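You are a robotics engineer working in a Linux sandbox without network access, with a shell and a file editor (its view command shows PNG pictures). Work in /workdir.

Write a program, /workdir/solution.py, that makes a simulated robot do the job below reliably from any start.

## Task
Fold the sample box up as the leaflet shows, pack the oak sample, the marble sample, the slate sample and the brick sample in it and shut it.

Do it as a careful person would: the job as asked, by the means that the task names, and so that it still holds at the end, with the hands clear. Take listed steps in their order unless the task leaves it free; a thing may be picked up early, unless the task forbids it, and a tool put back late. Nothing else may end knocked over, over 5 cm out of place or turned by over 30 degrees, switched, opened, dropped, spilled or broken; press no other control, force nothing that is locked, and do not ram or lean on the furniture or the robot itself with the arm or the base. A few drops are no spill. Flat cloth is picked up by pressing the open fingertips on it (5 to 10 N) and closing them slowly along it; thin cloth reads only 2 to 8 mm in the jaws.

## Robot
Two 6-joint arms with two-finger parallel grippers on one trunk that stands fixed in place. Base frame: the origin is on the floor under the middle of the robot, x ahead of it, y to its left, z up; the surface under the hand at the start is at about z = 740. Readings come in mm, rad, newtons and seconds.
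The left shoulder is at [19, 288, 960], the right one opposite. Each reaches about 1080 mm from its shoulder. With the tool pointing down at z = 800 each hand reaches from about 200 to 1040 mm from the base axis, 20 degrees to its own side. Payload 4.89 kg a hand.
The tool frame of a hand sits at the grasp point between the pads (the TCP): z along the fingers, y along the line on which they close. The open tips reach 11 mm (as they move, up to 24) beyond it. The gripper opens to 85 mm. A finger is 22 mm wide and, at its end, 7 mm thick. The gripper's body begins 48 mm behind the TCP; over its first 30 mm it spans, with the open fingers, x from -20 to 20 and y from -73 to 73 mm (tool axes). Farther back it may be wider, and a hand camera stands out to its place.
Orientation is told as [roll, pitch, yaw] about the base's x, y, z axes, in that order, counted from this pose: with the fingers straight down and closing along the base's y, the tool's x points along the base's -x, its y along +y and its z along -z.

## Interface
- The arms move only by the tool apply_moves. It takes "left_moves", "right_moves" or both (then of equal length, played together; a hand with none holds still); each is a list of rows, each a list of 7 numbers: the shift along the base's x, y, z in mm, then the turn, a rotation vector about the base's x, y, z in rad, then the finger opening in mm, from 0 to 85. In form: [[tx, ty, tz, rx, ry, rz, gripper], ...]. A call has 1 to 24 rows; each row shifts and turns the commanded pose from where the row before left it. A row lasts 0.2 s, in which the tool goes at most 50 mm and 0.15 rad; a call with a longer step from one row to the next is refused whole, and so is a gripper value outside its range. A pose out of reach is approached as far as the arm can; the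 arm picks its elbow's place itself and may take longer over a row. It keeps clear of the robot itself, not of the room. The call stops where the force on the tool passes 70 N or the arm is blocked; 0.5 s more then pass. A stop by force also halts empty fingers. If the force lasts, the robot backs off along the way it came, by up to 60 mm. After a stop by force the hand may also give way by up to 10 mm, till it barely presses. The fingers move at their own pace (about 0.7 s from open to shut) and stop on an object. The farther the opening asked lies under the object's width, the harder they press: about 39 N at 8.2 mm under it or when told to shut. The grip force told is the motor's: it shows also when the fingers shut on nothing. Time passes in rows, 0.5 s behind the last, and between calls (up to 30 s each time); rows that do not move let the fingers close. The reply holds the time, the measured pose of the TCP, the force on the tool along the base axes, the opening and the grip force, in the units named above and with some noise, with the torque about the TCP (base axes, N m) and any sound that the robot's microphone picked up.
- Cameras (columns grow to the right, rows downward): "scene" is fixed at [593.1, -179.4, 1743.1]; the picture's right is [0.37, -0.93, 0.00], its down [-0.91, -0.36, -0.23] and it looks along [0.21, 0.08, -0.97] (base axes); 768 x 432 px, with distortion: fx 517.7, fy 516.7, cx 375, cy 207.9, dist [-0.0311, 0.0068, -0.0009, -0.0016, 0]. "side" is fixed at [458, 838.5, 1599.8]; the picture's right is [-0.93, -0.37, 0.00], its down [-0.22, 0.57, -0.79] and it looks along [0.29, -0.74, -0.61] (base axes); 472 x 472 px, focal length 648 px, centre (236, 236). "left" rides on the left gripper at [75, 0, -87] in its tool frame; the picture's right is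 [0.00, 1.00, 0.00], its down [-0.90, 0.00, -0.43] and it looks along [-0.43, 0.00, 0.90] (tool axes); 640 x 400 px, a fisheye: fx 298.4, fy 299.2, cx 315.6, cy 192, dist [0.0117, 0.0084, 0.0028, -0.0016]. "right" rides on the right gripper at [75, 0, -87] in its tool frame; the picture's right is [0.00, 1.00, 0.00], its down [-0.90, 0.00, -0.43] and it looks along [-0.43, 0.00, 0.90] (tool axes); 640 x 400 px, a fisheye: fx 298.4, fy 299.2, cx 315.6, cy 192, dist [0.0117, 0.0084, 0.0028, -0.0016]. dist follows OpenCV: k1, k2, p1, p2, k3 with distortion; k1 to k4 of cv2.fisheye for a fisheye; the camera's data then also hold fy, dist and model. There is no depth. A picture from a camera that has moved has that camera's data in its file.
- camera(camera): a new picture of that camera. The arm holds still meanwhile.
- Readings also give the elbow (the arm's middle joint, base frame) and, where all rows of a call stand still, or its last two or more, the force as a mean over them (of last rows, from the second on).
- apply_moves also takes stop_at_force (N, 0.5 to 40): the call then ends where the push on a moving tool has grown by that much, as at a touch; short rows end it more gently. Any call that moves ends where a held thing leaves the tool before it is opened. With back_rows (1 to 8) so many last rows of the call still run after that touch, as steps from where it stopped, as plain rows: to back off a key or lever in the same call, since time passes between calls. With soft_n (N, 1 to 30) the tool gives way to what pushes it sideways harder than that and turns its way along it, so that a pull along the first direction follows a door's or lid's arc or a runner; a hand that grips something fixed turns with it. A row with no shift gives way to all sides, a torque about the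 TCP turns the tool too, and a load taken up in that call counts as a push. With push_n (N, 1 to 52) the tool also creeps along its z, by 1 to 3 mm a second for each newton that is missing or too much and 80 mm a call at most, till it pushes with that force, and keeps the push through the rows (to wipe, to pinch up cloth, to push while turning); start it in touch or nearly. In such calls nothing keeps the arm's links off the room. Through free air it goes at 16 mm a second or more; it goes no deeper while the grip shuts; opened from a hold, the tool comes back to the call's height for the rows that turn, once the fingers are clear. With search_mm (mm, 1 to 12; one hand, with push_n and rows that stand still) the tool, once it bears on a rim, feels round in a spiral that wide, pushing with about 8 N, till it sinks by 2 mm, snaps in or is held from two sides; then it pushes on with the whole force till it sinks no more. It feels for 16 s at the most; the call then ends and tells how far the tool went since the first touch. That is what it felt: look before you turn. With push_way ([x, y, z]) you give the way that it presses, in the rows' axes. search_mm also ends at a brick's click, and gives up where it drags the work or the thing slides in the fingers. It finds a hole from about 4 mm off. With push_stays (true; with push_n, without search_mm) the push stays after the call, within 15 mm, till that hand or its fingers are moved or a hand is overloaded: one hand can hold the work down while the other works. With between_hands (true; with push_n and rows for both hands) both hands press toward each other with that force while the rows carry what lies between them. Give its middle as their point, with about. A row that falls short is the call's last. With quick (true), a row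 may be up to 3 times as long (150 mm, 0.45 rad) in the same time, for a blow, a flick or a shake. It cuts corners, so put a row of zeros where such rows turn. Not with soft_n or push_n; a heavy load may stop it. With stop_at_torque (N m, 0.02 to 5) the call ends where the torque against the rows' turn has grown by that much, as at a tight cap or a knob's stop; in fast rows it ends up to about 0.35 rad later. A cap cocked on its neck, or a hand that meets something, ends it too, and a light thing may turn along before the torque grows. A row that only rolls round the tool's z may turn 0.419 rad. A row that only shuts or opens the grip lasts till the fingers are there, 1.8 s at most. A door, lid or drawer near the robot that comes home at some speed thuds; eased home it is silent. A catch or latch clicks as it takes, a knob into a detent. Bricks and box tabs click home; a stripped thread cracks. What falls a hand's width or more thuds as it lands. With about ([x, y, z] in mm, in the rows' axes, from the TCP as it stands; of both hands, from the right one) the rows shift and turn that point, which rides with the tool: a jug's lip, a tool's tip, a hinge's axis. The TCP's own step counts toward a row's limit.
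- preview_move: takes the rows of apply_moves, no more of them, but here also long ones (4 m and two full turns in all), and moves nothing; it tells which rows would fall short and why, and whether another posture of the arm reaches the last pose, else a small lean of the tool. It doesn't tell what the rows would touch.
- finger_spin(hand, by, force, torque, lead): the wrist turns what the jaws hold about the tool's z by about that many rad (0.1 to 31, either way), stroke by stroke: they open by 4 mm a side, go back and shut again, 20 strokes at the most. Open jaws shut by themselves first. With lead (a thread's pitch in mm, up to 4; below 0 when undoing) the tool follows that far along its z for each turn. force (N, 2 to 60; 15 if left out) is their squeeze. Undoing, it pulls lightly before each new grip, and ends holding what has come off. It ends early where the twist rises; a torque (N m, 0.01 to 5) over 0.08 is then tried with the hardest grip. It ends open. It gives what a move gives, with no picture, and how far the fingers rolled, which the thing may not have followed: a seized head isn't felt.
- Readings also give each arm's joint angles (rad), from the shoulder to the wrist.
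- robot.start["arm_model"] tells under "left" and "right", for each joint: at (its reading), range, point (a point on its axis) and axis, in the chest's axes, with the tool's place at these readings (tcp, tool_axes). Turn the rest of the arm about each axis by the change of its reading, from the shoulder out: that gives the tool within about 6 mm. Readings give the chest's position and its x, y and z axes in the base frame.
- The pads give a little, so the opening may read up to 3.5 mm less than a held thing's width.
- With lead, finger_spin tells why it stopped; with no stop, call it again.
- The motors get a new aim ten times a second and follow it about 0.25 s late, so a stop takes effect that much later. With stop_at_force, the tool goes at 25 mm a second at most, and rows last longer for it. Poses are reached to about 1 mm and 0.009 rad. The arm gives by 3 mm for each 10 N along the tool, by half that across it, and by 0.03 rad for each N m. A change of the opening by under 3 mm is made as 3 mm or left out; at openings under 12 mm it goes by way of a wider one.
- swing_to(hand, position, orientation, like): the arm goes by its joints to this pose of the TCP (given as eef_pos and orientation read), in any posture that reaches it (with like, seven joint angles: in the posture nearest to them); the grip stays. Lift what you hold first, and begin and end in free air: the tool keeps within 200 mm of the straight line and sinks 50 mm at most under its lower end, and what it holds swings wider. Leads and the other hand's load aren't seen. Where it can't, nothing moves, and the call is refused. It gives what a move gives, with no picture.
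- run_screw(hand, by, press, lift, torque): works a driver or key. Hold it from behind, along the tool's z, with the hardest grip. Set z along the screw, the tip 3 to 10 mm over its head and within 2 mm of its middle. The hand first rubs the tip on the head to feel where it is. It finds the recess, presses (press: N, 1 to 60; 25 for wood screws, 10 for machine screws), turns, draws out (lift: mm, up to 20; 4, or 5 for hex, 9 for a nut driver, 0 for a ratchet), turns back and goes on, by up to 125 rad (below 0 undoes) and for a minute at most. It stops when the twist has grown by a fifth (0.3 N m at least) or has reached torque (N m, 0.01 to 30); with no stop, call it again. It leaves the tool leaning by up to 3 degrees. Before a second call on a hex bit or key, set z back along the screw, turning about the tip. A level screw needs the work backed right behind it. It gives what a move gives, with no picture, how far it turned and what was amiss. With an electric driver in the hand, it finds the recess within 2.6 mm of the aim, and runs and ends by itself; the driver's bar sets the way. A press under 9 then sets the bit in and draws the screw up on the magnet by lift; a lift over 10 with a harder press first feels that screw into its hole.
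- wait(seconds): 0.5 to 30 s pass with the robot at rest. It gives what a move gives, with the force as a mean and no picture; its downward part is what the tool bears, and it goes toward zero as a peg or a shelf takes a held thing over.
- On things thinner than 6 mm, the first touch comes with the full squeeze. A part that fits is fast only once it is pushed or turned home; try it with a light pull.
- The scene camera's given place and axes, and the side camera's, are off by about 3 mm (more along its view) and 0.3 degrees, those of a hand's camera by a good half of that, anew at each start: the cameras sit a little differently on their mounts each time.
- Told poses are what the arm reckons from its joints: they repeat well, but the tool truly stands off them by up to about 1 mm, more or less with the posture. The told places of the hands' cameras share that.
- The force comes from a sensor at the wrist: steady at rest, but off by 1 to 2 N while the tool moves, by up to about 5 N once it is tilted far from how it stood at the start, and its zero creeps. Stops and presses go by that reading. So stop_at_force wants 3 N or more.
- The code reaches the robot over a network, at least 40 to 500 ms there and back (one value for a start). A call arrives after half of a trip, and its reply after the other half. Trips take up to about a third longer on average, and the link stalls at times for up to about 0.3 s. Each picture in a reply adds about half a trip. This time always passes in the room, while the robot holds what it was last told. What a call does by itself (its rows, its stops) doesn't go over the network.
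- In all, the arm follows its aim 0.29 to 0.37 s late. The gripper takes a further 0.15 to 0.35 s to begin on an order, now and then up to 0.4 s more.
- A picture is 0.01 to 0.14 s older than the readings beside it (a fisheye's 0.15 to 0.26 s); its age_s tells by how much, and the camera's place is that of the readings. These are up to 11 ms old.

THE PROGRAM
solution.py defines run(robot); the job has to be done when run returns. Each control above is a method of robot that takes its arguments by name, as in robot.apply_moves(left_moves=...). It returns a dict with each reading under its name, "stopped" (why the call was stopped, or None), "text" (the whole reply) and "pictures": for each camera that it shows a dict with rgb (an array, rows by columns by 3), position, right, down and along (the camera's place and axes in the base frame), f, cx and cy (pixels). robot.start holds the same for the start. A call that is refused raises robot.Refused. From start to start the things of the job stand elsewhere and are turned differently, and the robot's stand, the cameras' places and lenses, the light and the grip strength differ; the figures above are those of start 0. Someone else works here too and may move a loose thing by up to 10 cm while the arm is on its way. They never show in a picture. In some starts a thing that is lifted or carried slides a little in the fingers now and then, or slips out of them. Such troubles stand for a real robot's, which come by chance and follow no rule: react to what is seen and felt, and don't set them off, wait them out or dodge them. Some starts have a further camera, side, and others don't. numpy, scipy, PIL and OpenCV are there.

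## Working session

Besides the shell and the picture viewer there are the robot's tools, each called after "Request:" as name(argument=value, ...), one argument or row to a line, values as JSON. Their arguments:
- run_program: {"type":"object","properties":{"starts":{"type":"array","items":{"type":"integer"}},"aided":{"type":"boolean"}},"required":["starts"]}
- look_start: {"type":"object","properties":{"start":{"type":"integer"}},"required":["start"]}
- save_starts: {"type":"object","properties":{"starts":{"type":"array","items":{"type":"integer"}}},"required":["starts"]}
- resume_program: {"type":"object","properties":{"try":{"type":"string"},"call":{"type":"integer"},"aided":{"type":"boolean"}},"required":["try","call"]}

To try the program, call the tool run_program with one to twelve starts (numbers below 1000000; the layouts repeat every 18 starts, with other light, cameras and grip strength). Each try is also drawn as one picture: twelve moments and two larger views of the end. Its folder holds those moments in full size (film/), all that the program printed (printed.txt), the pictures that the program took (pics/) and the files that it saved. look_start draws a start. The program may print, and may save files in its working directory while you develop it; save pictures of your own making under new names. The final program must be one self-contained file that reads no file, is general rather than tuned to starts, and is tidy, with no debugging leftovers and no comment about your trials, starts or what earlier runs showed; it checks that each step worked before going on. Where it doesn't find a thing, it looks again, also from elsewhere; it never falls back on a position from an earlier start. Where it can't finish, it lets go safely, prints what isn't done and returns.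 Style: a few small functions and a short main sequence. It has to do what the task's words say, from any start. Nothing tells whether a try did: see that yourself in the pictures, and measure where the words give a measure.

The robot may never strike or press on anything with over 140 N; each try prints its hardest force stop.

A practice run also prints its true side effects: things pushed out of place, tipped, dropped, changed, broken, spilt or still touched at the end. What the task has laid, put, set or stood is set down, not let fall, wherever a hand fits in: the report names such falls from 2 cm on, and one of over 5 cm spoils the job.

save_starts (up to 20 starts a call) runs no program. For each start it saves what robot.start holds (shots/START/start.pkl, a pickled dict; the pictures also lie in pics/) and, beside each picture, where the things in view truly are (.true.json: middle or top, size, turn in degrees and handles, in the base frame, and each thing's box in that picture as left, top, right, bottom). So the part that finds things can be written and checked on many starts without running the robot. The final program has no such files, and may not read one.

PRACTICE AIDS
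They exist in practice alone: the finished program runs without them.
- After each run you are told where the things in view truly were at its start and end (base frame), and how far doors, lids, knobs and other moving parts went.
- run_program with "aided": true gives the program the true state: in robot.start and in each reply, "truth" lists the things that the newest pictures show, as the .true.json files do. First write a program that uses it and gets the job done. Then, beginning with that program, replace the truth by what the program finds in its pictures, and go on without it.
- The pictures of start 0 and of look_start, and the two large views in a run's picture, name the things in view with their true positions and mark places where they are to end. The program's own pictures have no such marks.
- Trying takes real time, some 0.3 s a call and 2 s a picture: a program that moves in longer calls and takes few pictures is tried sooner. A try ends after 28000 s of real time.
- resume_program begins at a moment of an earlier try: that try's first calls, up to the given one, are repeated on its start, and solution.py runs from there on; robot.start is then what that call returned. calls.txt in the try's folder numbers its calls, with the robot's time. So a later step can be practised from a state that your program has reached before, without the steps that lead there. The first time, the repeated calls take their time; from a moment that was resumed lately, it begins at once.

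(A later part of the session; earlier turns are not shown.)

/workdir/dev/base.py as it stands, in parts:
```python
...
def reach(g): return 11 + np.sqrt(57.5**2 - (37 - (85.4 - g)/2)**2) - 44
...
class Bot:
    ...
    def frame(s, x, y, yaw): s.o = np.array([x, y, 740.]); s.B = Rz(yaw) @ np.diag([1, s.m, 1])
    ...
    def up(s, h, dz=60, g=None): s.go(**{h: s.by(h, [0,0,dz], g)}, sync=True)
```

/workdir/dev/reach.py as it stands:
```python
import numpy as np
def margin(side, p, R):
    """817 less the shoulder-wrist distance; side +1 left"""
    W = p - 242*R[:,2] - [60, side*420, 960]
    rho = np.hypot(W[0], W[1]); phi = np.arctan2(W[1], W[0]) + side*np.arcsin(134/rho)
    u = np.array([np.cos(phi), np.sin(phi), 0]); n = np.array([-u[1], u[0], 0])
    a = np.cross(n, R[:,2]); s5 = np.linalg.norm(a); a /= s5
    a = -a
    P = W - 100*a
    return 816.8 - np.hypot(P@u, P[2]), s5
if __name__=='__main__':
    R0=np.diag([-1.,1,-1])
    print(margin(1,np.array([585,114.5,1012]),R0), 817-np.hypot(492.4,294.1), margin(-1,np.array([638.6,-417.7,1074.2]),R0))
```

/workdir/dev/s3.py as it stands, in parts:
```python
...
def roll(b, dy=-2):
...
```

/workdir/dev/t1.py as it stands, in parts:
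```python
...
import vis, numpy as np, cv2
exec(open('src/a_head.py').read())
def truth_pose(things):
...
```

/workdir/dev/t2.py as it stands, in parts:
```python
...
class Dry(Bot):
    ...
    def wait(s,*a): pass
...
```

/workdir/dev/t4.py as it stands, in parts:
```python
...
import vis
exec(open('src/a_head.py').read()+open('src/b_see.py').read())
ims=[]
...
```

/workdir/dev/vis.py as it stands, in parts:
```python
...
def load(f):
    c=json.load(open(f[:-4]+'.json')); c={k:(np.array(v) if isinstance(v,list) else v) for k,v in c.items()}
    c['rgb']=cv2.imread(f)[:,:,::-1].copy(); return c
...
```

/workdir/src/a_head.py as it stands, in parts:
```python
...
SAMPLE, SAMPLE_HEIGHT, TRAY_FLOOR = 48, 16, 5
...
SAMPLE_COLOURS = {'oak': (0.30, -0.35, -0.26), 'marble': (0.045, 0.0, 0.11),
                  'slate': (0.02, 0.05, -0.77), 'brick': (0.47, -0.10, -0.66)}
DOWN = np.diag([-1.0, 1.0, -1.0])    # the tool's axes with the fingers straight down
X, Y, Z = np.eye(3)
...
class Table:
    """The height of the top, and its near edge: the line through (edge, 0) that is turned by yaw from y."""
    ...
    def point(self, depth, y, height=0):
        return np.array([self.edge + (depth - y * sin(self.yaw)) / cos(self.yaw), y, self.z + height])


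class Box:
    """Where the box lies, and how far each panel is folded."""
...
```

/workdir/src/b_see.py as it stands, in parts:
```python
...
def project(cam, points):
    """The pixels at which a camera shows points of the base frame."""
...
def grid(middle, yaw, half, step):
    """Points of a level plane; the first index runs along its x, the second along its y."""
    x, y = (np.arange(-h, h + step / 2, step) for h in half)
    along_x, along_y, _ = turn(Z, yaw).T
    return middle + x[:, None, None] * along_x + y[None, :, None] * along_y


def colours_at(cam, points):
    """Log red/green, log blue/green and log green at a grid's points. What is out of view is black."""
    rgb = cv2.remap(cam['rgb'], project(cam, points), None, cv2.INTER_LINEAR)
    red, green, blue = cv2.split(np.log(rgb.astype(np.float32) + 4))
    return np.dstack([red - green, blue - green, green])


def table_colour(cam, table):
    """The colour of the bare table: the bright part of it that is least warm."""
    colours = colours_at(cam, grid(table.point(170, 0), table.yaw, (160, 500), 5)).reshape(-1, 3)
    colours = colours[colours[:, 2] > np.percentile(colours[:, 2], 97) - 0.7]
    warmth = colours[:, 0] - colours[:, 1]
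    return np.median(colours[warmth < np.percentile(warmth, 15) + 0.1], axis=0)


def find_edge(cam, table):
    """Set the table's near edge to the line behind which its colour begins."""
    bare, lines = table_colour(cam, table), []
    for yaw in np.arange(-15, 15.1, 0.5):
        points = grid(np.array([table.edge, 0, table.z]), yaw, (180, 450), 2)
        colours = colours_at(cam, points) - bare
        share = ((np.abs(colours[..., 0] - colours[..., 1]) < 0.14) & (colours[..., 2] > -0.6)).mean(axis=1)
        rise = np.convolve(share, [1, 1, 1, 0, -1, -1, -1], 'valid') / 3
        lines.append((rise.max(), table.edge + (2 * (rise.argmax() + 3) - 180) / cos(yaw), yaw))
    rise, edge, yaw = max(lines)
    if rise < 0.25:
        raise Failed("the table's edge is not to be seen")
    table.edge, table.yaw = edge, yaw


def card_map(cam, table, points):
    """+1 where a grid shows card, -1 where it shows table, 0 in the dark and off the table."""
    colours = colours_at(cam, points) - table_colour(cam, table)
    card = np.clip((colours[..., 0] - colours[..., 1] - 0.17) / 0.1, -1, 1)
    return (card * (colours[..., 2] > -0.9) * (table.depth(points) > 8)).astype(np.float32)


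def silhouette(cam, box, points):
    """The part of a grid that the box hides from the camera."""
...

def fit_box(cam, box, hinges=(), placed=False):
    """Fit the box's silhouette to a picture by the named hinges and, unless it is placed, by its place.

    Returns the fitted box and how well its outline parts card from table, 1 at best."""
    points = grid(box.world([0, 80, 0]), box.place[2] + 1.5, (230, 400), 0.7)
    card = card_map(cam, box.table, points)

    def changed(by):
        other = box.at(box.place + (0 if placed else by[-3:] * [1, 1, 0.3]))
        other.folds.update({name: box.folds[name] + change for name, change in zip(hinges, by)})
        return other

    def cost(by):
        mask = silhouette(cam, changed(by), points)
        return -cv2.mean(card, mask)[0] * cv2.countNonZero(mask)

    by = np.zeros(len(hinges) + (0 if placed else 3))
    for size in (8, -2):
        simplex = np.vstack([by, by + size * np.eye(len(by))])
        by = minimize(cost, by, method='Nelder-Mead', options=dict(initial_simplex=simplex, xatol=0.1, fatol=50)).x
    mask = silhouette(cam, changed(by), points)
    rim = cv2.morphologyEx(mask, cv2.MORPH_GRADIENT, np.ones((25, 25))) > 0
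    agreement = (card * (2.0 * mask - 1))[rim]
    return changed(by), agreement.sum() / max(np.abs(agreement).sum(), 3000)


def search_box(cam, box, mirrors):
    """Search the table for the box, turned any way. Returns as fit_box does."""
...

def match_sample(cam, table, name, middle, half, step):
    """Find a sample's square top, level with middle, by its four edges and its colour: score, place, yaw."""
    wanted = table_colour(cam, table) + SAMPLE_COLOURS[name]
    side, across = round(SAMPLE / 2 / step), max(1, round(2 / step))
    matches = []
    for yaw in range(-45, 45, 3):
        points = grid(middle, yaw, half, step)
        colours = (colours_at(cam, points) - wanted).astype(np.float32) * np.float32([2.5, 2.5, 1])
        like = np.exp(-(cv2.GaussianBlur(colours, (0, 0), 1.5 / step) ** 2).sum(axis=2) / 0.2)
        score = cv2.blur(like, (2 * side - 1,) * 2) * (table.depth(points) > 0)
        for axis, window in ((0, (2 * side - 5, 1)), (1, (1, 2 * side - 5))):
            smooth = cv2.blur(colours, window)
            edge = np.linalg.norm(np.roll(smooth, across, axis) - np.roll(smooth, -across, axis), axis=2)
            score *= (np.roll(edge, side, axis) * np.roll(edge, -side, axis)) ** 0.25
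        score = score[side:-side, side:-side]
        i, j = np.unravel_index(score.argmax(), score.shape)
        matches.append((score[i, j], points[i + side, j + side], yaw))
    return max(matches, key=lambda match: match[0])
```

View /workdir/v/m.png

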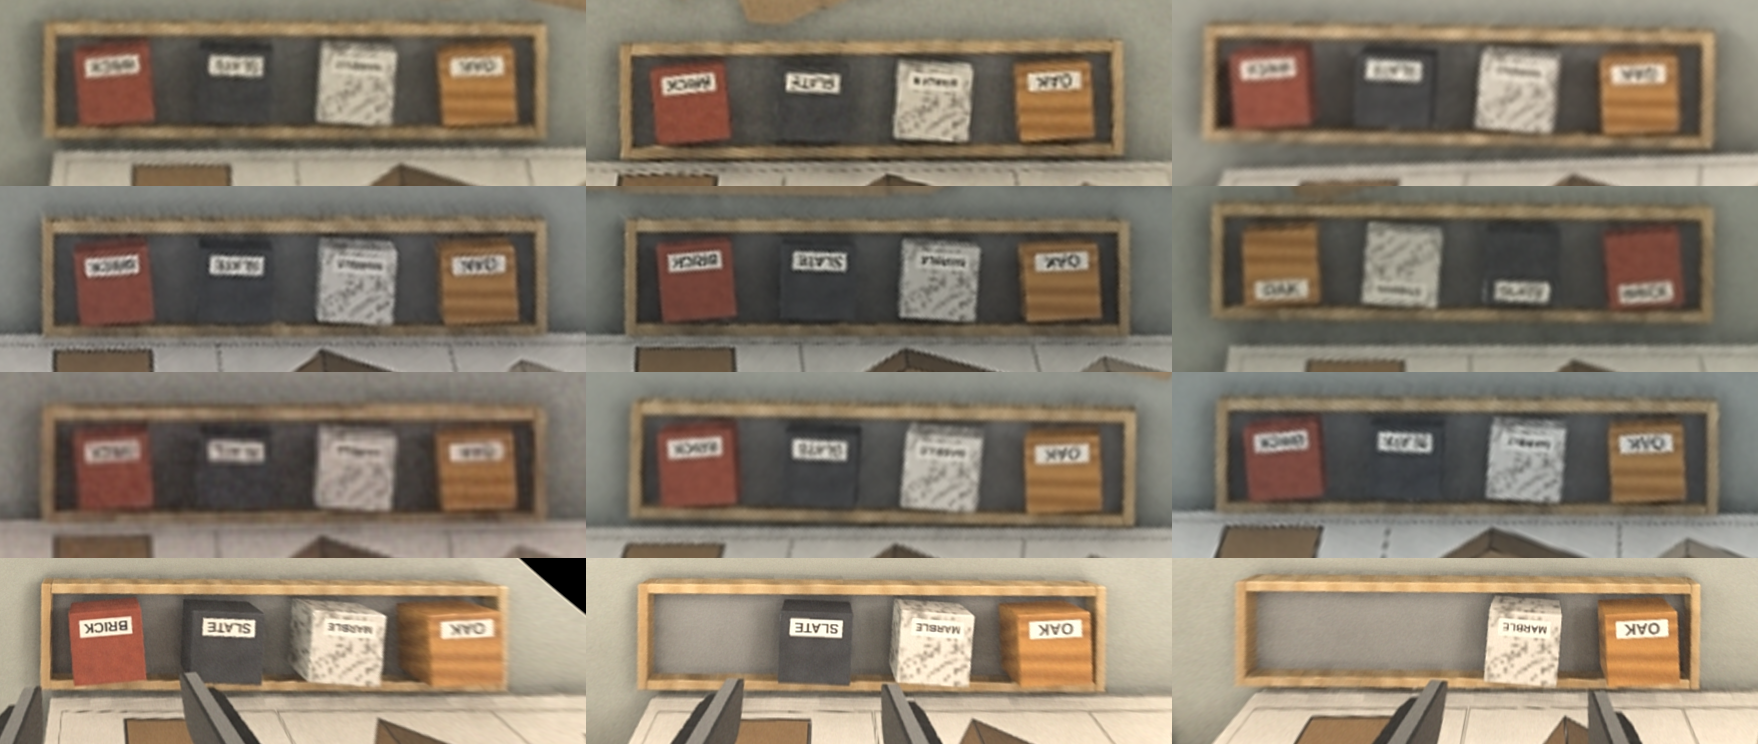

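View /workdir/v/m2.png

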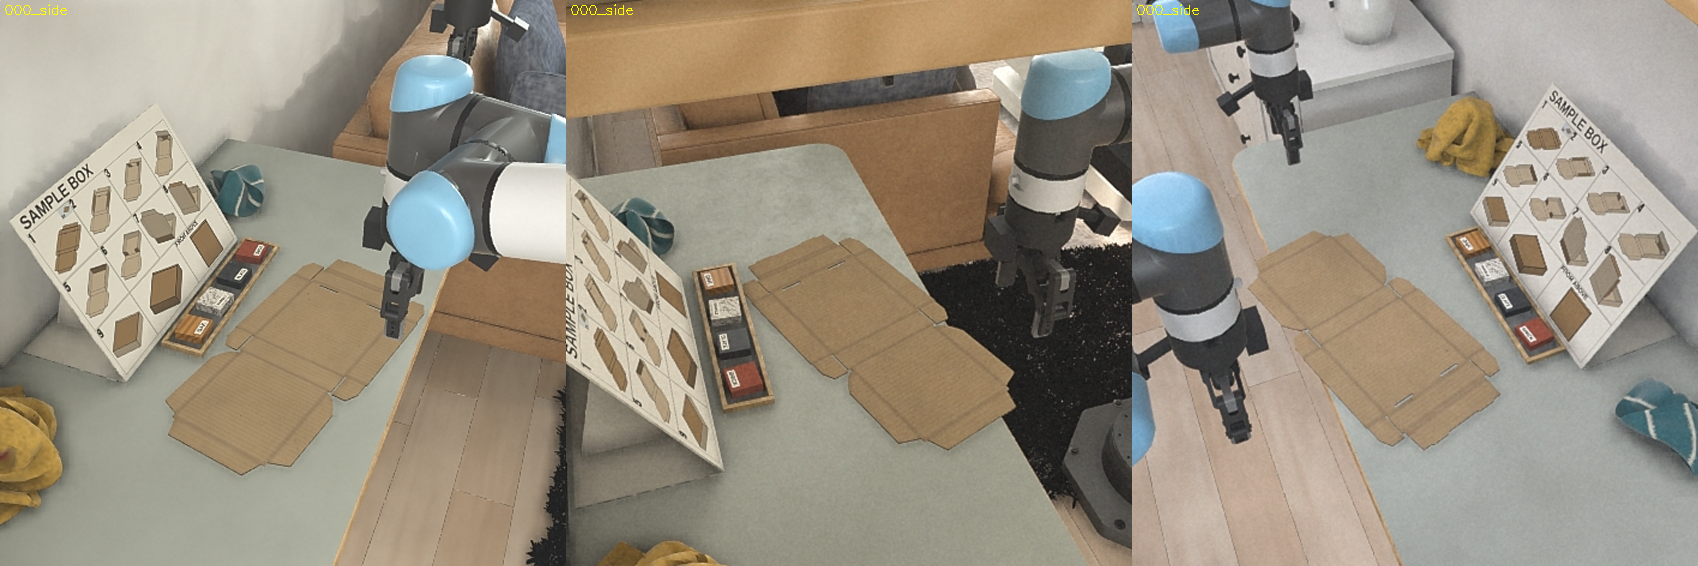

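```bash
cd /workdir && python3 - <<'E'
s=open('src/b_see.py').read()
i=s.index('def match_sample')
s=s[:i]+'''def match_sample(cam, table, name, middle, half, step):
    """Find a sample's top, level with middle, by its colour, its label and its four edges: score, place, yaw."""
    bare, weights = table_colour(cam, table), np.float32([2.5, 2.5, 1])
    side, across = round(SAMPLE / 2 / step), max(1, round(2 / step))
    x, y = (np.mgrid[1 - side:side, 1 - side:side] * step)[..., None]
    top = np.float32(np.where((np.abs(x + 11.5) < 6.5) & (np.abs(y) < 16.5), LABEL_COLOUR, SAMPLE_COLOURS[name]))
    tops = [np.rot90(cv2.GaussianBlur(top, (0, 0), 2 / step) * weights, k).copy() for k in range(4)]
    matches = []
    for yaw in range(-45, 45, 3):
        points = grid(middle, yaw, (np.hypot(*half) + SAMPLE / 2,) * 2, step)
        colours = np.float32(colours_at(cam, points) - bare) * weights
        blurred = cv2.GaussianBlur(colours, (0, 0), 1.5 / step)
        misfit = np.min([cv2.matchTemplate(blurred, top, cv2.TM_SQDIFF) for top in tops], axis=0) / x.size
        score = np.pad(np.exp(-misfit / 0.08), side - 1) * (np.abs(points - middle)[..., :2] <= half).all(axis=2)
        for axis, window in ((0, (2 * side - 5, 1)), (1, (1, 2 * side - 5))):
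            smooth = cv2.blur(colours, window)
            edge = np.linalg.norm(np.roll(smooth, across, axis) - np.roll(smooth, -across, axis), axis=2)
            score *= (np.roll(edge, side, axis) * np.roll(edge, -side, axis)) ** 0.25
        best = np.unravel_index(score.argmax(), score.shape)
        matches.append((score[best], points[best], yaw))
    return max(matches, key=lambda match: match[0])
'''
open('src/b_see.py','w').write(s)
s=open('src/a_head.py').read()
s=s.replace("DOWN = np.diag","LABEL_COLOUR = (0.045, 0.0, 0.1)\nDOWN = np.diag")
open('src/a_head.py','w').write(s)
E
cat > dev/t3.py <<'E'
import sys, json, pickle, glob, time; sys.path.insert(0,'dev')
from t1 import truth_pose
import vis
exec(open('src/a_head.py').read()+open('src/b_see.py').read())
np.set_printoptions(precision=1, suppress=True)
for s in range(18):
    st=pickle.load(open(f'shots/{s}/start.pkl','rb')); cam=st['pictures']['scene']
    th=sum([json.load(open(f))['things'] for f in glob.glob(f'shots/{s}/pics/*.true.json')],[])
    T={t['name']:t for t in th}
    tp=truth_pose(th); tp[2]=(tp[2]+90)%180-90
    table=Table(); find_edge(cam,table)
    b,q=search_box(cam,Box(table),(1,-1)); t2=time.time()
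    out=f'{s}'
    for n in SAMPLE_COLOURS:
        sc,p,yaw=match_sample(cam,table,n,table.point(205,0,21),(195,400),2); t=T[n+' sample']
        c2=dict(cam); c2['rgb']=cam['rgb'].copy(); uv=project(cam,p[None,None])[0,0]; cv2.circle(c2['rgb'],tuple(np.int32(uv)),15,(120,120,120),-1)
        sc2,p2,_=match_sample(c2,table,n,table.point(205,0,21),(195,400),2)
        out+=f" |{n[:2]} {sc:.2f} {(p[:2]-t['centre'][:2]-(b.place-tp)[:2]).round().astype(int)} {(yaw-t['yaw']+45)%90-45:.0f} ({sc2:.2f} {np.linalg.norm(p2-p):.0f})"
    print(out, f't {(time.time()-t2)/8:.1f}')
table=Table()
for f in ('204_right','214_right','224_right','234_right','202_scene'):
    cam=vis.load(f'runs/024_start0/pics/{f}.png'); out=f
    for n,c,a in (('brick',(948,-255),5),('slate',(949,-176),-2),('marble',(950,-97),-4),('oak',(950,-18),3)):
        sc,p,yaw=match_sample(cam,table,n,np.array([*c,761.]),(30,30),1); out+=f' |{n[:2]} {sc:.2f} {p[:2]-c} {yaw-a}'
    print(out)
cam=vis.load(f'runs/024_start0/pics/243_scene.png')
for n in SAMPLE_COLOURS: print(n, match_sample(cam,table,n,table.point(205,0,21),(195,400),2), match_sample(cam,table,n,table.point(305,0,21),(95,400),2))
E
python3 dev/t3.py
```

```text
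0 |oa 0.29 [-4  2] 0 (0.00 314) |ma 0.53 [-1  1] 1 (0.07 445) |sl 0.13 [-1  0] -1 (0.05 563) |br 0.32 [-1  1] 1 (0.00 237) t 3.2
1 |oa 0.39 [-3  0] 0 (0.00 339) |ma 0.65 [-2 -1] 1 (0.06 333) |sl 0.10 [-1 -6] -1 (0.05 37) |br 0.39 [-3  0] 1 (0.00 237) t 3.2
2 |oa 0.31 [-3  1] -3 (0.01 238) |ma 0.52 [ 1 -1] -2 (0.13 448) |sl 0.18 [ 0 -2] -1 (0.08 402) |br 0.23 [-2 -1] 1 (0.00 239) t 3.3
3 |oa 0.26 [-2  2] -2 (0.00 248) |ma 0.44 [2 1] 2 (0.05 152) |sl 0.17 [2 0] 0 (0.06 480) |br 0.21 [ 0 -2] 2 (0.00 241) t 3.1
4 |oa 0.31 [-3 -2] 0 (0.01 328) |ma 0.52 [ 0 -1] 1 (0.10 502) |sl 0.15 [-1  0] 2 (0.05 430) |br 0.28 [-2 -1] -2 (0.00 236) t 3.2
5 |oa 0.32 [-3  0] 0 (0.01 241) |ma 0.49 [0 0] 1 (0.11 438) |sl 0.11 [0 0] 2 (0.05 375) |br 0.31 [-4 -1] 1 (0.00 238) t 3.2
6 |oa 0.33 [-3  0] 0 (0.00 407) |ma 0.49 [1 1] 1 (0.09 407) |sl 0.12 [-1  0] 2 (0.08 489) |br 0.33 [-1  1] 1 (0.00 237) t 3.3
7 |oa 0.29 [-3  0] 0 (0.00 259) |ma 0.49 [ 0 -1] 1 (0.06 167) |sl 0.16 [0 0] 2 (0.05 29) |br 0.26 [-2  0] 1 (0.00 236) t 3.0
8 |oa 0.31 [-4 -1] -5 (0.00 235) |ma 0.61 [0 0] 2 (0.08 487) |sl 0.13 [-1 -1] 0 (0.12 404) |br 0.25 [-4 -1] 2 (0.00 237) t 3.2
9 |oa 0.27 [-3 -1] -3 (0.00 334) |ma 0.45 [0 0] 1 (0.05 398) |sl 0.14 [-1  1] 2 (0.08 440) |br 0.32 [-2 -1] 1 (0.00 239) t 3.2
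10 |oa 0.40 [-3 -1] -3 (0.00 368) |ma 0.55 [-1 -2] 4 (0.12 1) |sl 0.11 [-1 -1] 2 (0.06 30) |br 0.47 [-3 -1] 1 (0.00 237) t 3.3
11 |oa 0.27 [2 1] -2 (0.00 103) |ma 0.48 [-1  1] 2 (0.05 494) |sl 0.10 [1 1] 3 (0.07 485) |br 0.21 [1 0] 2 (0.00 237) t 3.1
12 |oa 0.24 [-2  2] 0 (0.00 334) |ma 0.42 [2 1] 1 (0.06 482) |sl 0.17 [1 0] 2 (0.06 503) |br 0.25 [-1 -1] -2 (0.00 238) t 3.2
13 |oa 0.32 [-3 -3] 0 (0.00 241) |ma 0.57 [-1 -2] 1 (0.10 440) |sl 0.18 [-3 -1] -1 (0.06 538) |br 0.26 [-4 -1] -2 (0.00 235) t 3.3
14 |oa 0.25 [-4  0] 0 (0.00 198) |ma 0.43 [-1 -1] 1 (0.06 343) |sl 0.14 [-2 -2] 5 (0.05 443) |br 0.24 [-4  1] 4 (0.00 237) t 3.2
15 |oa 0.33 [-2  0] 1 (0.00 397) |ma 0.49 [ 0 -1] -1 (0.08 74) |sl 0.15 [-1  2] -3 (0.05 31) |br 0.25 [-3 -2] -1 (0.00 239) t 3.2
16 |oa 0.37 [-3 -1] 0 (0.00 327) |ma 0.55 [ 0 -2] 1 (0.08 362) |sl 0.10 [-2  3] 2 (0.05 32) |br 0.33 [-4 -2] 1 (0.00 236) t 3.3
17 |oa 0.36 [-3 -2] 0 (0.00 263) |ma 0.56 [ 1 -3] 4 (0.07 461) |sl 0.13 [ 0 -2] -1 (0.05 371) |br 0.38 [-3 -3] 1 (0.00 238) t 3.4
204_right |br 0.44 [-2.3 -1.7] 1 |sl 0.26 [-2.6 -3.3] -1 |ma 0.50 [-2.9 -4.1] -2 |oa 0.31 [-3.1 -5.6] 0
214_right |br 0.00 [  7.  -13.2] -17 |sl 0.26 [-2.5 -1.3] -1 |ma 0.46 [-2.8 -3.2] -2 |oa 0.30 [-3.2 -3.6] 0
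224_right |br 0.00 [ 0.2 -6.4] -8 |sl 0.03 [-11.4  29.9] -4 |ma 0.43 [-2.5 -1.3] 1 |oa 0.38 [-3.3 -2.6] 0
234_right |br 0.00 [-0.   3.9] 19 |sl 0.01 [-16.4 -21.4] 2 |ma 0.02 [-16.7  13.5] 1 |oa 0.43 [-3.3 -1.6] 0
202_scene |br 0.32 [-4.7  2.1] 1 |sl 0.14 [-4.3  1.8] -1 |ma 0.52 [-4.3  1.8] 1 |oa 0.28 [-7.5  1.2] 0
oak (np.float32(0.25754136), array([620., -47., 761.]), 0) (np.float32(0.0015979018), array([ 999.9, -201.1,  761. ]), 0)
marble (np.float32(0.89222443), array([ 622., -113.,  761.]), 0) (np.float32(0.055804193), array([1000. ,   21.3,  761. ]), 18)
slate (np.float32(0.27858198), array([675.4, -46.3, 761. ]), -3) (np.float32(0.009297626), array([945.9,  -5.1, 761. ]), 0)
brick (np.float32(0.32942566), array([ 676., -111.,  761.]), 0) (np.float32(4.6382178e-05), array([ 999.9, -201.1,  761. ]), 0)
```

```bash
cd /workdir && cat > src/a_head.py <<'E'
"""Fold a die-cut mailer box, pack four samples in it and shut it.

Lengths are in mm and angles in degrees. The box frame has its origin on the table under the middle of the
box's floor, x away from the robot and y toward the lid. The hand at the front wall's end is called F, the one
at the lid's end K. If the lid lies to the robot's right, the frame is mirrored and the hands swap parts.

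Flat card cannot be lifted off the table, so the blank is folded where it overhangs the table's edge, with one
hand holding its floor down. Creases spring back, so each panel is bent well past the angle that it is to keep.
"""
from contextlib import suppress

import cv2
import numpy as np
from scipy.optimize import minimize
from scipy.spatial.transform import Rotation

X, Y, Z = np.eye(3)
DOWN = np.diag([-1.0, 1.0, -1.0])    # the tool's axes with the fingers straight down
END = {'F': -1, 'K': 1}              # the end of the box, along y, from which each hand works
SIDE = {'far': 1, 'near': -1}        # the box's sides, along x

HALF = 1.35                          # half the thickness of the card
FLOOR_X, FLOOR_Y = 86.5, 91.5        # hinges of the sides and of the end walls
WALL, WALL_TOP, LID, LID_X = 39.1, 6.7, 172.8, 82.3    # from hinge to hinge
WORK_DEPTH, WORK_Y = 47, -75         # where the floor's middle is to lie: behind the edge, and toward K
GOOD_FIT = 0.7

SAMPLE, SAMPLE_TOP = 48, 21          # a sample's side, and the height of its top in the tray
SPOTS = [(31, -31), (31, 35), (-31, -31), (-31, 35)]
# Colours are log red/green, log blue/green and log green, each less the table's.
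SAMPLE_COLOURS = {'oak': (0.30, -0.35, -0.26), 'marble': (0.045, 0.0, 0.11),
                  'slate': (0.02, 0.05, -0.77), 'brick': (0.47, -0.10, -0.66)}
LABEL_COLOUR = (0.045, 0.0, 0.1)


class Failed(Exception):
    """A step did not work."""


class Slipped(Failed):
    """The fingers lost what they held."""


def require(condition, trouble):
    if not condition:
        raise Failed(trouble)


# ---------------------------------------------------------------- geometry

def sin(a):
    return np.sin(np.radians(a))


def cos(a):
    return np.cos(np.radians(a))


def turn(axis, a):
    return cv2.Rodrigues(np.radians(a) * axis)[0]


def finger_reach(opening):
    """How far the fingertips stand beyond the TCP."""
    return np.sqrt(57.5 ** 2 - (opening / 2 - 5.7) ** 2) - 33


def tool_pose(point, lean, opening=0, offset=(0, 0, 0)):
    """The TCP's position, axes and opening that bring the fingertips' middle, plus offset in tool axes, to point."""
    axes = lean @ DOWN
    return point - axes @ (offset + finger_reach(opening) * Z), axes, opening


def shifted(pose, by=0, opening=None):
    return pose[0] + by, pose[1], pose[2] if opening is None else opening


def blank():
    """The panels of the flat blank: name -> parent, way outward from the hinge, outline starting on the hinge."""
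    def strip(y0, half0, y1, half1):
        return [(-half0, y0), (half0, y0), (half1, y1), (-half1, y1)]

    panels = {
        'floor': (None, Y, strip(-91.5, 86.5, 91.5, 86.5)),
        'front wall': ('floor', -Y, strip(-91.5, 86.5, -130.6, 86.5)),
        'wall top': ('front wall', -Y, strip(-130.6, 84, -137.3, 84)),
        'inner wall': ('wall top', -Y, strip(-137.3, 84, -175, 81)),
        'back wall': ('floor', Y, strip(91.5, 86.5, 130.6, 86.5)),
        'lid': ('back wall', Y, strip(130.6, 82.3, 303.4, 82.3)),
        'flap': ('lid', Y, strip(303.4, 78, 334, 66))}
    for where, s in SIDE.items():
        side = f'{where} side'
        for name, parent, way, outline in (
                ('side', 'floor', s * X, [(86.5, -88), (125.5, -88), (125.5, 88), (86.5, 88)]),
                ('front ear', side, -Y, [(88.5, -88), (123.5, -88), (123.5, -120), (112, -137.5), (88.5, -137.5)]),
                ('back ear', side, Y, [(88.5, 88), (123.5, 88), (123.5, 113), (112, 133), (88.5, 133)]),
                ('wing', 'lid', s * X, [(82.3, 135), (100, 146), (111.5, 168), (111.5, 283), (82.3, 293)])):
            panels[f'{where} {name}'] = (parent, way, [(s * x, y) for x, y in outline])
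    return panels


PANELS = blank()


class Table:
    """The height of the top, and its near edge: the line through (edge, 0) that is turned by yaw from y."""

    def __init__(self):
        self.z, self.edge, self.yaw = 740.0, 600.0, 0.0

    def depth(self, points):
        """How far behind the edge the points lie."""
        return (points[..., 0] - self.edge) * cos(self.yaw) + points[..., 1] * sin(self.yaw)

    def point(self, depth, y, height=0):
        return np.array([self.edge + (depth - y * sin(self.yaw)) / cos(self.yaw), y, self.z + height])


class Box:
    """Where the box lies, and how far each panel is folded."""

    def __init__(self, table):
        self.table, self.origin, self.yaw, self.mirror = table, table.point(0, 0), 0.0, 1
        self.folds = dict.fromkeys(PANELS, 0.0)

    def take(self, other):
        self.origin, self.yaw, self.mirror, self.folds = other.origin, other.yaw, other.mirror, dict(other.folds)

    def moved(self, shift=0, spin=0):
        other = Box(self.table)
        other.take(self)
        other.origin, other.yaw = self.origin + shift, self.yaw + spin
        return other

    @property
    def axes(self):
        return turn(Z, self.yaw) * [1, self.mirror, 1]

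    def world(self, points):
        return self.origin + np.asarray(points) @ self.axes.T

    def local(self, points):
        return (points - self.origin) @ self.axes

    def tip(self, point, lean, opening=0, offset=(0, 0, 0)):
        """As tool_pose, with the point and the lean given in the box frame."""
        position, axes, _ = tool_pose(self.world(point), self.axes @ lean, opening, offset)
        return position, axes * [1, self.mirror, 1], opening

    def solids(self):
        """The corners of each panel in the base frame."""
        frames = {None: (np.eye(3), HALF * Z)}
        for name, (parent, way, outline) in PANELS.items():
            axes, shift = frames[parent]
            folded = axes @ turn(way[1] * X - way[0] * Y, self.folds[name])
            shift = shift + (axes - folded) @ [*outline[0], 0]
            frames[name] = folded, shift
            corners = np.array([(x, y, z) for x, y in outline for z in (-HALF, HALF)])
            yield self.world(corners @ folded.T + shift)


def outer_face(radius, a):
    """A point on the outer face of a panel folded by a: its run outward from the hinge, and its rise over it."""
    return radius * cos(a) + HALF * sin(a), radius * sin(a) - HALF * cos(a)


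def on_lid(wall, lid, x, along, inside=0):
    """A point along the lid from its hinge and off its inner face, with the back wall and the lid so folded."""
    return [x, FLOOR_Y, HALF] + turn(X, wall) @ (WALL * Y + turn(X, lid) @ [0, along, inside])
E
python3 - <<'E'
s=open('/workdir/src/b_see.py').read()
i=s.index('def fit_box'); j=s.index('def match_sample')
s=s[:i]+'''def fit_box(cam, box, hinges=(), ways=(X, Y)):
    """Fit the box's silhouette to a picture: fold the named hinges, and turn it and shift it along the ways, if any.

    Returns the fitted box and how well its outline parts card from table, 1 at best."""
    points = grid(box.world([0, 80, 0]), box.yaw + 1.5, (230, 400), 0.7)
    card = card_map(cam, box.table, points)

    def changed(by):
        other = box.moved(by[len(hinges):-1] @ ways, 0.3 * by[-1]) if ways else box.moved()
        other.folds.update({name: box.folds[name] + change for name, change in zip(hinges, by)})
        return other

    def cost(by):
        mask = silhouette(cam, changed(by), points)
        return -cv2.mean(card, mask)[0] * cv2.countNonZero(mask)

    by = np.zeros(len(hinges) + len(ways) + bool(ways))
    for size in (8, -2):
        simplex = np.vstack([by, by + size * np.eye(len(by))])
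        by = minimize(cost, by, method='Nelder-Mead', options=dict(initial_simplex=simplex, xatol=0.1, fatol=50)).x
    mask = silhouette(cam, changed(by), points)
    rim = cv2.morphologyEx(mask, cv2.MORPH_GRADIENT, np.ones((25, 25))) > 0
    agreement = (card * (2.0 * mask - 1))[rim]
    return changed(by), agreement.sum() / max(np.abs(agreement).sum(), 3000)


def search_box(cam, box, mirror):
    """Search the table for the box, turned any way. Returns as fit_box does."""
    step, half = 4, 360
    points = grid(box.table.point(200, 0), 0, (200 + half, 400 + half), step)
    card = card_map(cam, box.table, points) * (np.abs(points[..., 1]) < 560)
    matches = []
    for yaw in range(-90, 90, 3):
        trial = box.moved(box.table.point(80, 0) - box.origin, yaw - box.yaw)
        trial.mirror = mirror
        shape = silhouette(cam, trial, grid(trial.origin, 0, (half, half), step))
        _, score, _, (j, i) = cv2.minMaxLoc(cv2.matchTemplate(card, np.float32(shape), cv2.TM_CCORR))
        matches.append((score, trial.moved(points[i + half // step, j + half // step] - trial.origin)))
    return fit_box(cam, max(matches, key=lambda match: match[0])[1])


'''+s[j:]
s=s.replace('''    if rise < 0.25:
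        raise Failed("the table's edge is not to be seen")
    table.edge, table.yaw = edge, yaw
''','''    if rise > 0.25:
        table.edge, table.yaw = edge, yaw
    return rise > 0.25
''').replace('"""Set the table\'s near edge to the line behind which its colour begins."""','"""Set the table\'s near edge to the line behind which its colour begins. Tells whether there is one."""')
s=s.replace("for yaw in range(-45, 45, 3):\n        points = grid(middle, yaw, (np.hypot","for yaw in range(-45, 45, 2 * step):\n        points = grid(middle, yaw, (np.hypot")
s=s.replace("            score *= (np.roll(edge, side, axis)","            edge = np.clip(edge / 0.5, 0.1, 1) if step > 1 else edge / 0.5\n            score *= (np.roll(edge, side, axis)")
open('/workdir/src/b_see.py','w').write(s)
E
cat > src/c_arms.py <<'E'


# ---------------------------------------------------------------- arms

def row(start, goal):
    """The row of apply_moves that leads from one pose to another."""
    spin = Rotation.from_matrix(goal[1] @ start[1].T).as_rotvec()
    return np.concatenate([goal[0] - start[0], spin, [goal[2]]])


class Arms:
    """Leads the hands F and K through poses (position, axes, opening), and feels and looks with them."""

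    def __init__(self, robot, box):
        self.robot, self.box, self.reading = robot, box, robot.start
        self.aims = {self.side(hand): (*self.measured(hand), 85) for hand in END}
        self.camera_shifts = {}

    def side(self, hand):
        return 'left' if END[hand] * self.box.mirror > 0 else 'right'

    def read(self, hand, name):
        return self.reading.get(f'{self.side(hand)}_{name}')

    def aim(self, hand):
        return self.aims[self.side(hand)]

    def measured(self, hand):
        lean = Rotation.from_euler('xyz', self.read(hand, 'orientation')).as_matrix()
        return np.array(self.read(hand, 'eef_pos'), float), lean @ DOWN

    def fingertips(self, hand):
        """Where the fingertips' middle is, in the box frame."""
        position, axes = self.measured(hand)
        return self.box.local(position + axes[:, 2] * finger_reach(self.read(hand, 'opening')))

    def holds_down(self, hand):
        return bool(self.read(hand, 'still pressing with'))

    def paths(self, ways, step):
        """Cut the hands' ways into steps that a row can make, the same number for each hand."""
        paths = {hand: [self.aim(hand)] for hand in ways}
        for goals in zip(*ways.values()):
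            legs = [row(path[-1], goal) for path, goal in zip(paths.values(), goals)]
            count = int(max(max(np.linalg.norm(leg[:3]) / step, np.linalg.norm(leg[3:6]) / 0.13) for leg in legs)) + 1
            for path, leg in zip(paths.values(), legs):
                position, axes, _ = path[-1]
                path += [(position + t * leg[:3], Rotation.from_rotvec(t * leg[3:6]).as_matrix() @ axes, leg[6])
                         for t in np.arange(1, count + 1) / count]
        return paths

    def move(self, step=40, **options):
        """Take F, K or both through their lists of poses. Tells whether stop_at_force ended the move."""
        paths = self.paths({hand: options.pop(hand) for hand in END if hand in options}, step)
        for first in range(0, max(map(len, paths.values())) - 1, 24):
            parts = {hand: path[first:first + 25] for hand, path in paths.items()}
            rows = {f'{self.side(hand)}_moves': [row(*leg).tolist() for leg in zip(part, part[1:])]
                    for hand, part in parts.items()}
            self.reading = self.robot.apply_moves(**rows, **options)
            stopped = self.reading['stopped']
            for hand, part in parts.items():
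                adrift = stopped or 'push_n' in options
                self.aims[self.side(hand)] = (*self.measured(hand), part[-1][2]) if adrift else part[-1]
            if stopped and 'left the tool' in stopped:
                raise Slipped(stopped)
            if stopped:
                require('stop_at_force' in options, stopped)
                return True
        return False

    def travel(self, **options):
        """As move, ending in free air, where the measured pose shows what the commanded one has become."""
        self.move(**options)
        for hand in END.keys() & options.keys():
            found = (*self.measured(hand), self.aim(hand)[2])
            off = row(self.aim(hand), found)
            if np.linalg.norm(off[:3]) > 1.3 or np.linalg.norm(off[3:6]) > 0.012:
                self.aims[self.side(hand)] = found

    def lift(self, hand, height):
        self.travel(**{hand: [shifted(self.aim(hand), height * Z)]})

    def grip(self, hand, opening):
        self.move(**{hand: [shifted(self.aim(hand), opening=opening)] * 4})
        return self.read(hand, 'opening')

    def press(self, hands, force, rows=5, **options):
        self.move(**{hand: [self.aim(hand)] * rows for hand in hands}, push_n=force, push_way=[0, 0, -1], **options)

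    def feel(self, hand, seconds=0.5):
        """Stand still; returns the mean force on the hand."""
        self.reading = self.robot.wait(seconds=seconds)
        return np.array(self.read(hand, 'mean force') or self.read(hand, 'ft_force'))

    def park(self):
        """Raise both hands and take them aside, out of the fixed camera's view of the table."""
        raised = {hand: shifted(self.aim(hand), max(0, self.box.table.z + 230 - self.aim(hand)[0][2]) * Z)
                  for hand in END}
        self.travel(**{hand: [raised[hand], tool_pose(np.array([430, 430 * end * self.box.mirror, 1010]), np.eye(3))]
                       for hand, end in END.items()})

    def picture(self, camera):
        """A picture, with the camera's place corrected and a hand's own fingers blacked out."""
        cam = dict(self.robot.camera(camera=camera)['pictures'][camera])
        cam['axes'] = np.array([cam['right'], cam['down'], cam['along']])
        cam['position'] = cam['position'] + self.camera_shifts.get(camera, np.zeros(3)) @ cam['axes']
        if camera in self.aims:
            cam['rgb'] = cam['rgb'].copy()
            cam['rgb'][int(cam['cy']) + 25:] = 0
        return cam

    def look_from(self, hand, pose):
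        self.travel(**{hand: [pose] * 3})
        return self.picture(self.side(hand))

    def look_down(self, hand, point, yaw=0):
        """A picture taken with the hand's camera at a point of the box frame."""
        offset = (75, 0, -87 - finger_reach(0))
        return self.look_from(hand, self.box.tip(point, turn(Z, yaw) @ turn(Y, 8), 0, offset))

    def overviews(self):
        """Pictures of the whole workplace: from the fixed camera, then from high up with each hand."""
        self.park()
        yield self.picture('scene')
        for hand, end in END.items():
            above = self.box.table.point(110, 80 * end * self.box.mirror, 320)
            cam = self.look_from(hand, tool_pose(above, turn(Y, -10)))
            self.park()
            yield cam
E
cat > src/d_find.py <<'E'


# ---------------------------------------------------------------- finding and placing the blank

def find_blank(arms, box):
    for cam in arms.overviews():
        if find_edge(cam, box.table):
            seen, quality = max((search_box(cam, box, mirror) for mirror in (1, -1)), key=lambda fit: fit[1])
            if quality > GOOD_FIT:
                return box.take(seen)
    raise Failed('the blank is not to be seen')


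def find_box(arms, box):
    """Find the box again, wherever it has been moved to."""
    for cam in arms.overviews():
        seen, quality = search_box(cam, box, box.mirror)
        if quality > GOOD_FIT:
            return box.take(seen)
    raise Failed('the box is not to be seen')


def locate(arms, box, hinges=(), height=260):
    """Measure the box's place and the named folds closely, with F's camera."""
    for point in ([30, -40, height], [45, -20, height + 50]):
        seen, quality = fit_box(arms.look_down('F', point), box, hinges)
        if quality > GOOD_FIT:
            return box.take(seen)
        if not arms.holds_down('K'):
            find_box(arms, box)
    raise Failed('the box does not look as it should')


def drag(arms, box, shift, spin):
    """Slide the blank over the table under both hands' shut fingers."""
    def fingers(boxes, z):
        return {hand: [holder(at, hand, 40, y, z, 15) for at in boxes] for hand, y in (('F', -50), ('K', 170))}

    arms.travel(**fingers([box], 80))
    arms.travel(**fingers([box], 7))
    arms.press('FK', 8, push_stays=True)
    way = [box.moved(t * shift, t * spin) for t in np.linspace(0, 1.08, 17)[1:]]
    arms.move(**fingers(way, 2 * HALF), push_n=8, push_way=[0, 0, -1])


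def place_blank(arms, box):
    """Bring the blank square to the table's edge, with its near side and part of its floor hanging over."""
    for _ in range(7):
        find_blank(arms, box)
        goal = box.table.point(WORK_DEPTH, WORK_Y * box.mirror)
        shift, spin = goal - box.origin, box.table.yaw - box.yaw
        if abs(box.table.depth(box.origin) - WORK_DEPTH) < 4 and abs(shift[1]) < 10 and abs(spin) < 2:
            return
        share = min(1, 35 / max(abs(spin), 1))
        drag(arms, box, share * shift, share * spin)
    raise Failed('the blank does not stay at the edge')


def calibrate(arms, box):
    """Feel the table's height, and learn from the blank how far each camera is off its told place."""
    def sight(hand, yaw):
        cam = arms.look_down(hand, [35, 60, 280], yaw)
        seen, quality = fit_box(cam, box, ways=(X, Y, Z))
        require(quality > GOOD_FIT, 'the blank is not where it was')
        return cam['axes'], seen

    arms.camera_shifts = {}
    scene = arms.picture('scene')
    scene_box = fit_box(scene, box)[0] if find_edge(scene, box.table) else box
    lid_axes, lid_seen = sight('K', 0)
    arms.park()
    turned_axes, turned_seen = sight('F', -160)
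    arms.travel(F=[box.tip([30, -30, 150], np.eye(3)), box.tip([30, -30, 15], np.eye(3))])
    arms.press('F', 6, rows=12)
    table_z = box.world(arms.fingertips('F'))[2] - 2 * HALF
    arms.lift('F', 100)
    axes, seen = sight('F', 0)

    # A camera's error turns with the hand, so two sights from opposite sides tell it from the blank's place.
    level = (turned_axes.T @ axes)[:2, :2]
    error = np.linalg.solve(level - np.eye(2), (seen.origin - turned_seen.origin)[:2])
    origin = np.array([*(seen.origin[:2] + error), table_z])
    shifts = {arms.side('F'): axes @ (origin - seen.origin), arms.side('K'): lid_axes @ (origin - lid_seen.origin),
              'scene': scene['axes'] @ ((origin - scene_box.origin) * [1, 1, 0])}
    require(max(np.linalg.norm(shifts[side]) for side in arms.aims) < 12, 'the blank has been moved')
    box.table.edge += box.table.depth(origin) - box.table.depth(scene_box.origin)
    box.table.z, arms.camera_shifts = table_z, shifts
    box.take(seen.moved(origin - seen.origin))
E
cat > src/e_fold.py <<'E'


# ---------------------------------------------------------------- folding

def holder(box, hand, x, y, z, lean=25):
    """Shut fingers that lean toward the hand's own end, with their lowest edge at a point."""
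    return box.tip([x, y, z], turn(X, -END[hand] * lean), 0, (0, 7 * END[hand], 0))


def hold_down(arms, box, hand):
    """See that this hand, and only it, presses the box's floor on the table."""
    def pose(z):
        if hand == 'K':
            return holder(box, 'K', 5, 50, z)
        return box.tip([5, -40, z], turn(X, 25) @ turn(Z, 90), 0, (11, 0, 0))

    if not arms.holds_down(hand):
        arms.travel(**{hand: [pose(80), pose(14)]})
        arms.move(**{hand: [pose(2)]}, step=2.5)
        arms.press(hand, 30, push_stays=True)
    for other in END.keys() - {hand}:
        if arms.holds_down(other):
            arms.lift(other, 80)


def bend(arms, hand, pose, start, peak, back, seconds):
    """Lead a panel from start to peak, let its crease set there and come back. Returns how hard it pushed."""
    def sweep(a, b):
        arms.move(**{hand: [pose(angle) for angle in np.linspace(a, b, int(abs(b - a) / 9) + 2)[1:]]})

    sweep(start, peak)
    pushed = arms.feel(hand, seconds)
    sweep(peak, back)
    return np.linalg.norm(pushed - arms.feel(hand))


def raise_far_side(arms, box):
    """Rock the blank over the table's edge, slip a finger under its far side and bend that up."""
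    def fork(x, z, opening=64):
        lean = turn(Y, 23) @ turn(X, 18) @ turn(Z, 90)
        return box.tip([x, -10, z], lean, opening, (11, -opening / 2, 0))

    def under(a):
        run, rise = outer_face(30, a)
        return fork(FLOOR_X + run, rise - 1, 64 if a < 60 else 44)

    def rocker(x, z):
        return holder(box, 'K', x, 50, z)

    place_blank(arms, box)
    calibrate(arms, box)
    arms.travel(K=[rocker(-101, 70), rocker(-101, 6)], F=[fork(134, 70), fork(134, 3)])
    lever = 90 - box.table.depth(box.origin)
    arms.move(K=[rocker(-101, 2 * HALF - lever * sin(8.5))], step=4)
    arms.move(F=[fork(113, 3)], step=10)
    arms.move(K=[rocker(-101, 6)], step=4)
    arms.lift('K', 70)
    hold_down(arms, box, 'K')
    bend(arms, 'F', under, 15, 110, 40, 2)
    arms.travel(F=[fork(128, 22), fork(128, 80)])
    box.folds['far side'] = 55
    with suppress(Failed):
        locate(arms, box, ['far side'])
    if box.folds['far side'] < 30:
        box.folds['far side'] = 0
        arms.lift('K', 80)
        raise Failed('the far side stayed flat')


def fold_side(arms, box, where):
    s, name = SIDE[where], f'{where} side'

    def pose(a, out=0):
        run, rise = outer_face(30, a)
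        lean = turn(X, 15) @ turn(Y, s * np.interp(a, [10, 40], [25, 12]))
        return box.tip([s * (FLOOR_X + run + out), -40, HALF + rise], lean, 0, (s * 11, -7, 0))

    hold_down(arms, box, 'K')
    start, out = (40, 16) if where == 'far' else (-34, 26)
    clear = pose(start, out)
    arms.travel(F=[shifted(clear, (box.table.z + 110 - clear[0][2]) * Z), clear, pose(start)])
    push = bend(arms, 'F', pose, start, 162, 65, 8)
    arms.lift('F', 60)
    require(push > 2.5, f'the {name} did not go along')
    box.folds.update({name: 87, f'{where} front ear': -15, f'{where} back ear': -15})
    locate(arms, box)


def fold_ear(arms, box, hand, where):
    s, end = SIDE[where], END[hand]
    name = f"{where} {'front' if hand == 'F' else 'back'} ear"

    def pose(a, z=14):
        along, normal = np.array([-s * sin(a), end * cos(a)]), np.array([s * cos(a), end * sin(a)])
        gap = HALF + np.abs(normal) @ [11, 10]
        return box.tip([*([s * 87, end * 88] + 36 * along + gap * normal), z], turn(X, -end * 10))

    hold_down(arms, box, 'K' if hand == 'F' else 'F')
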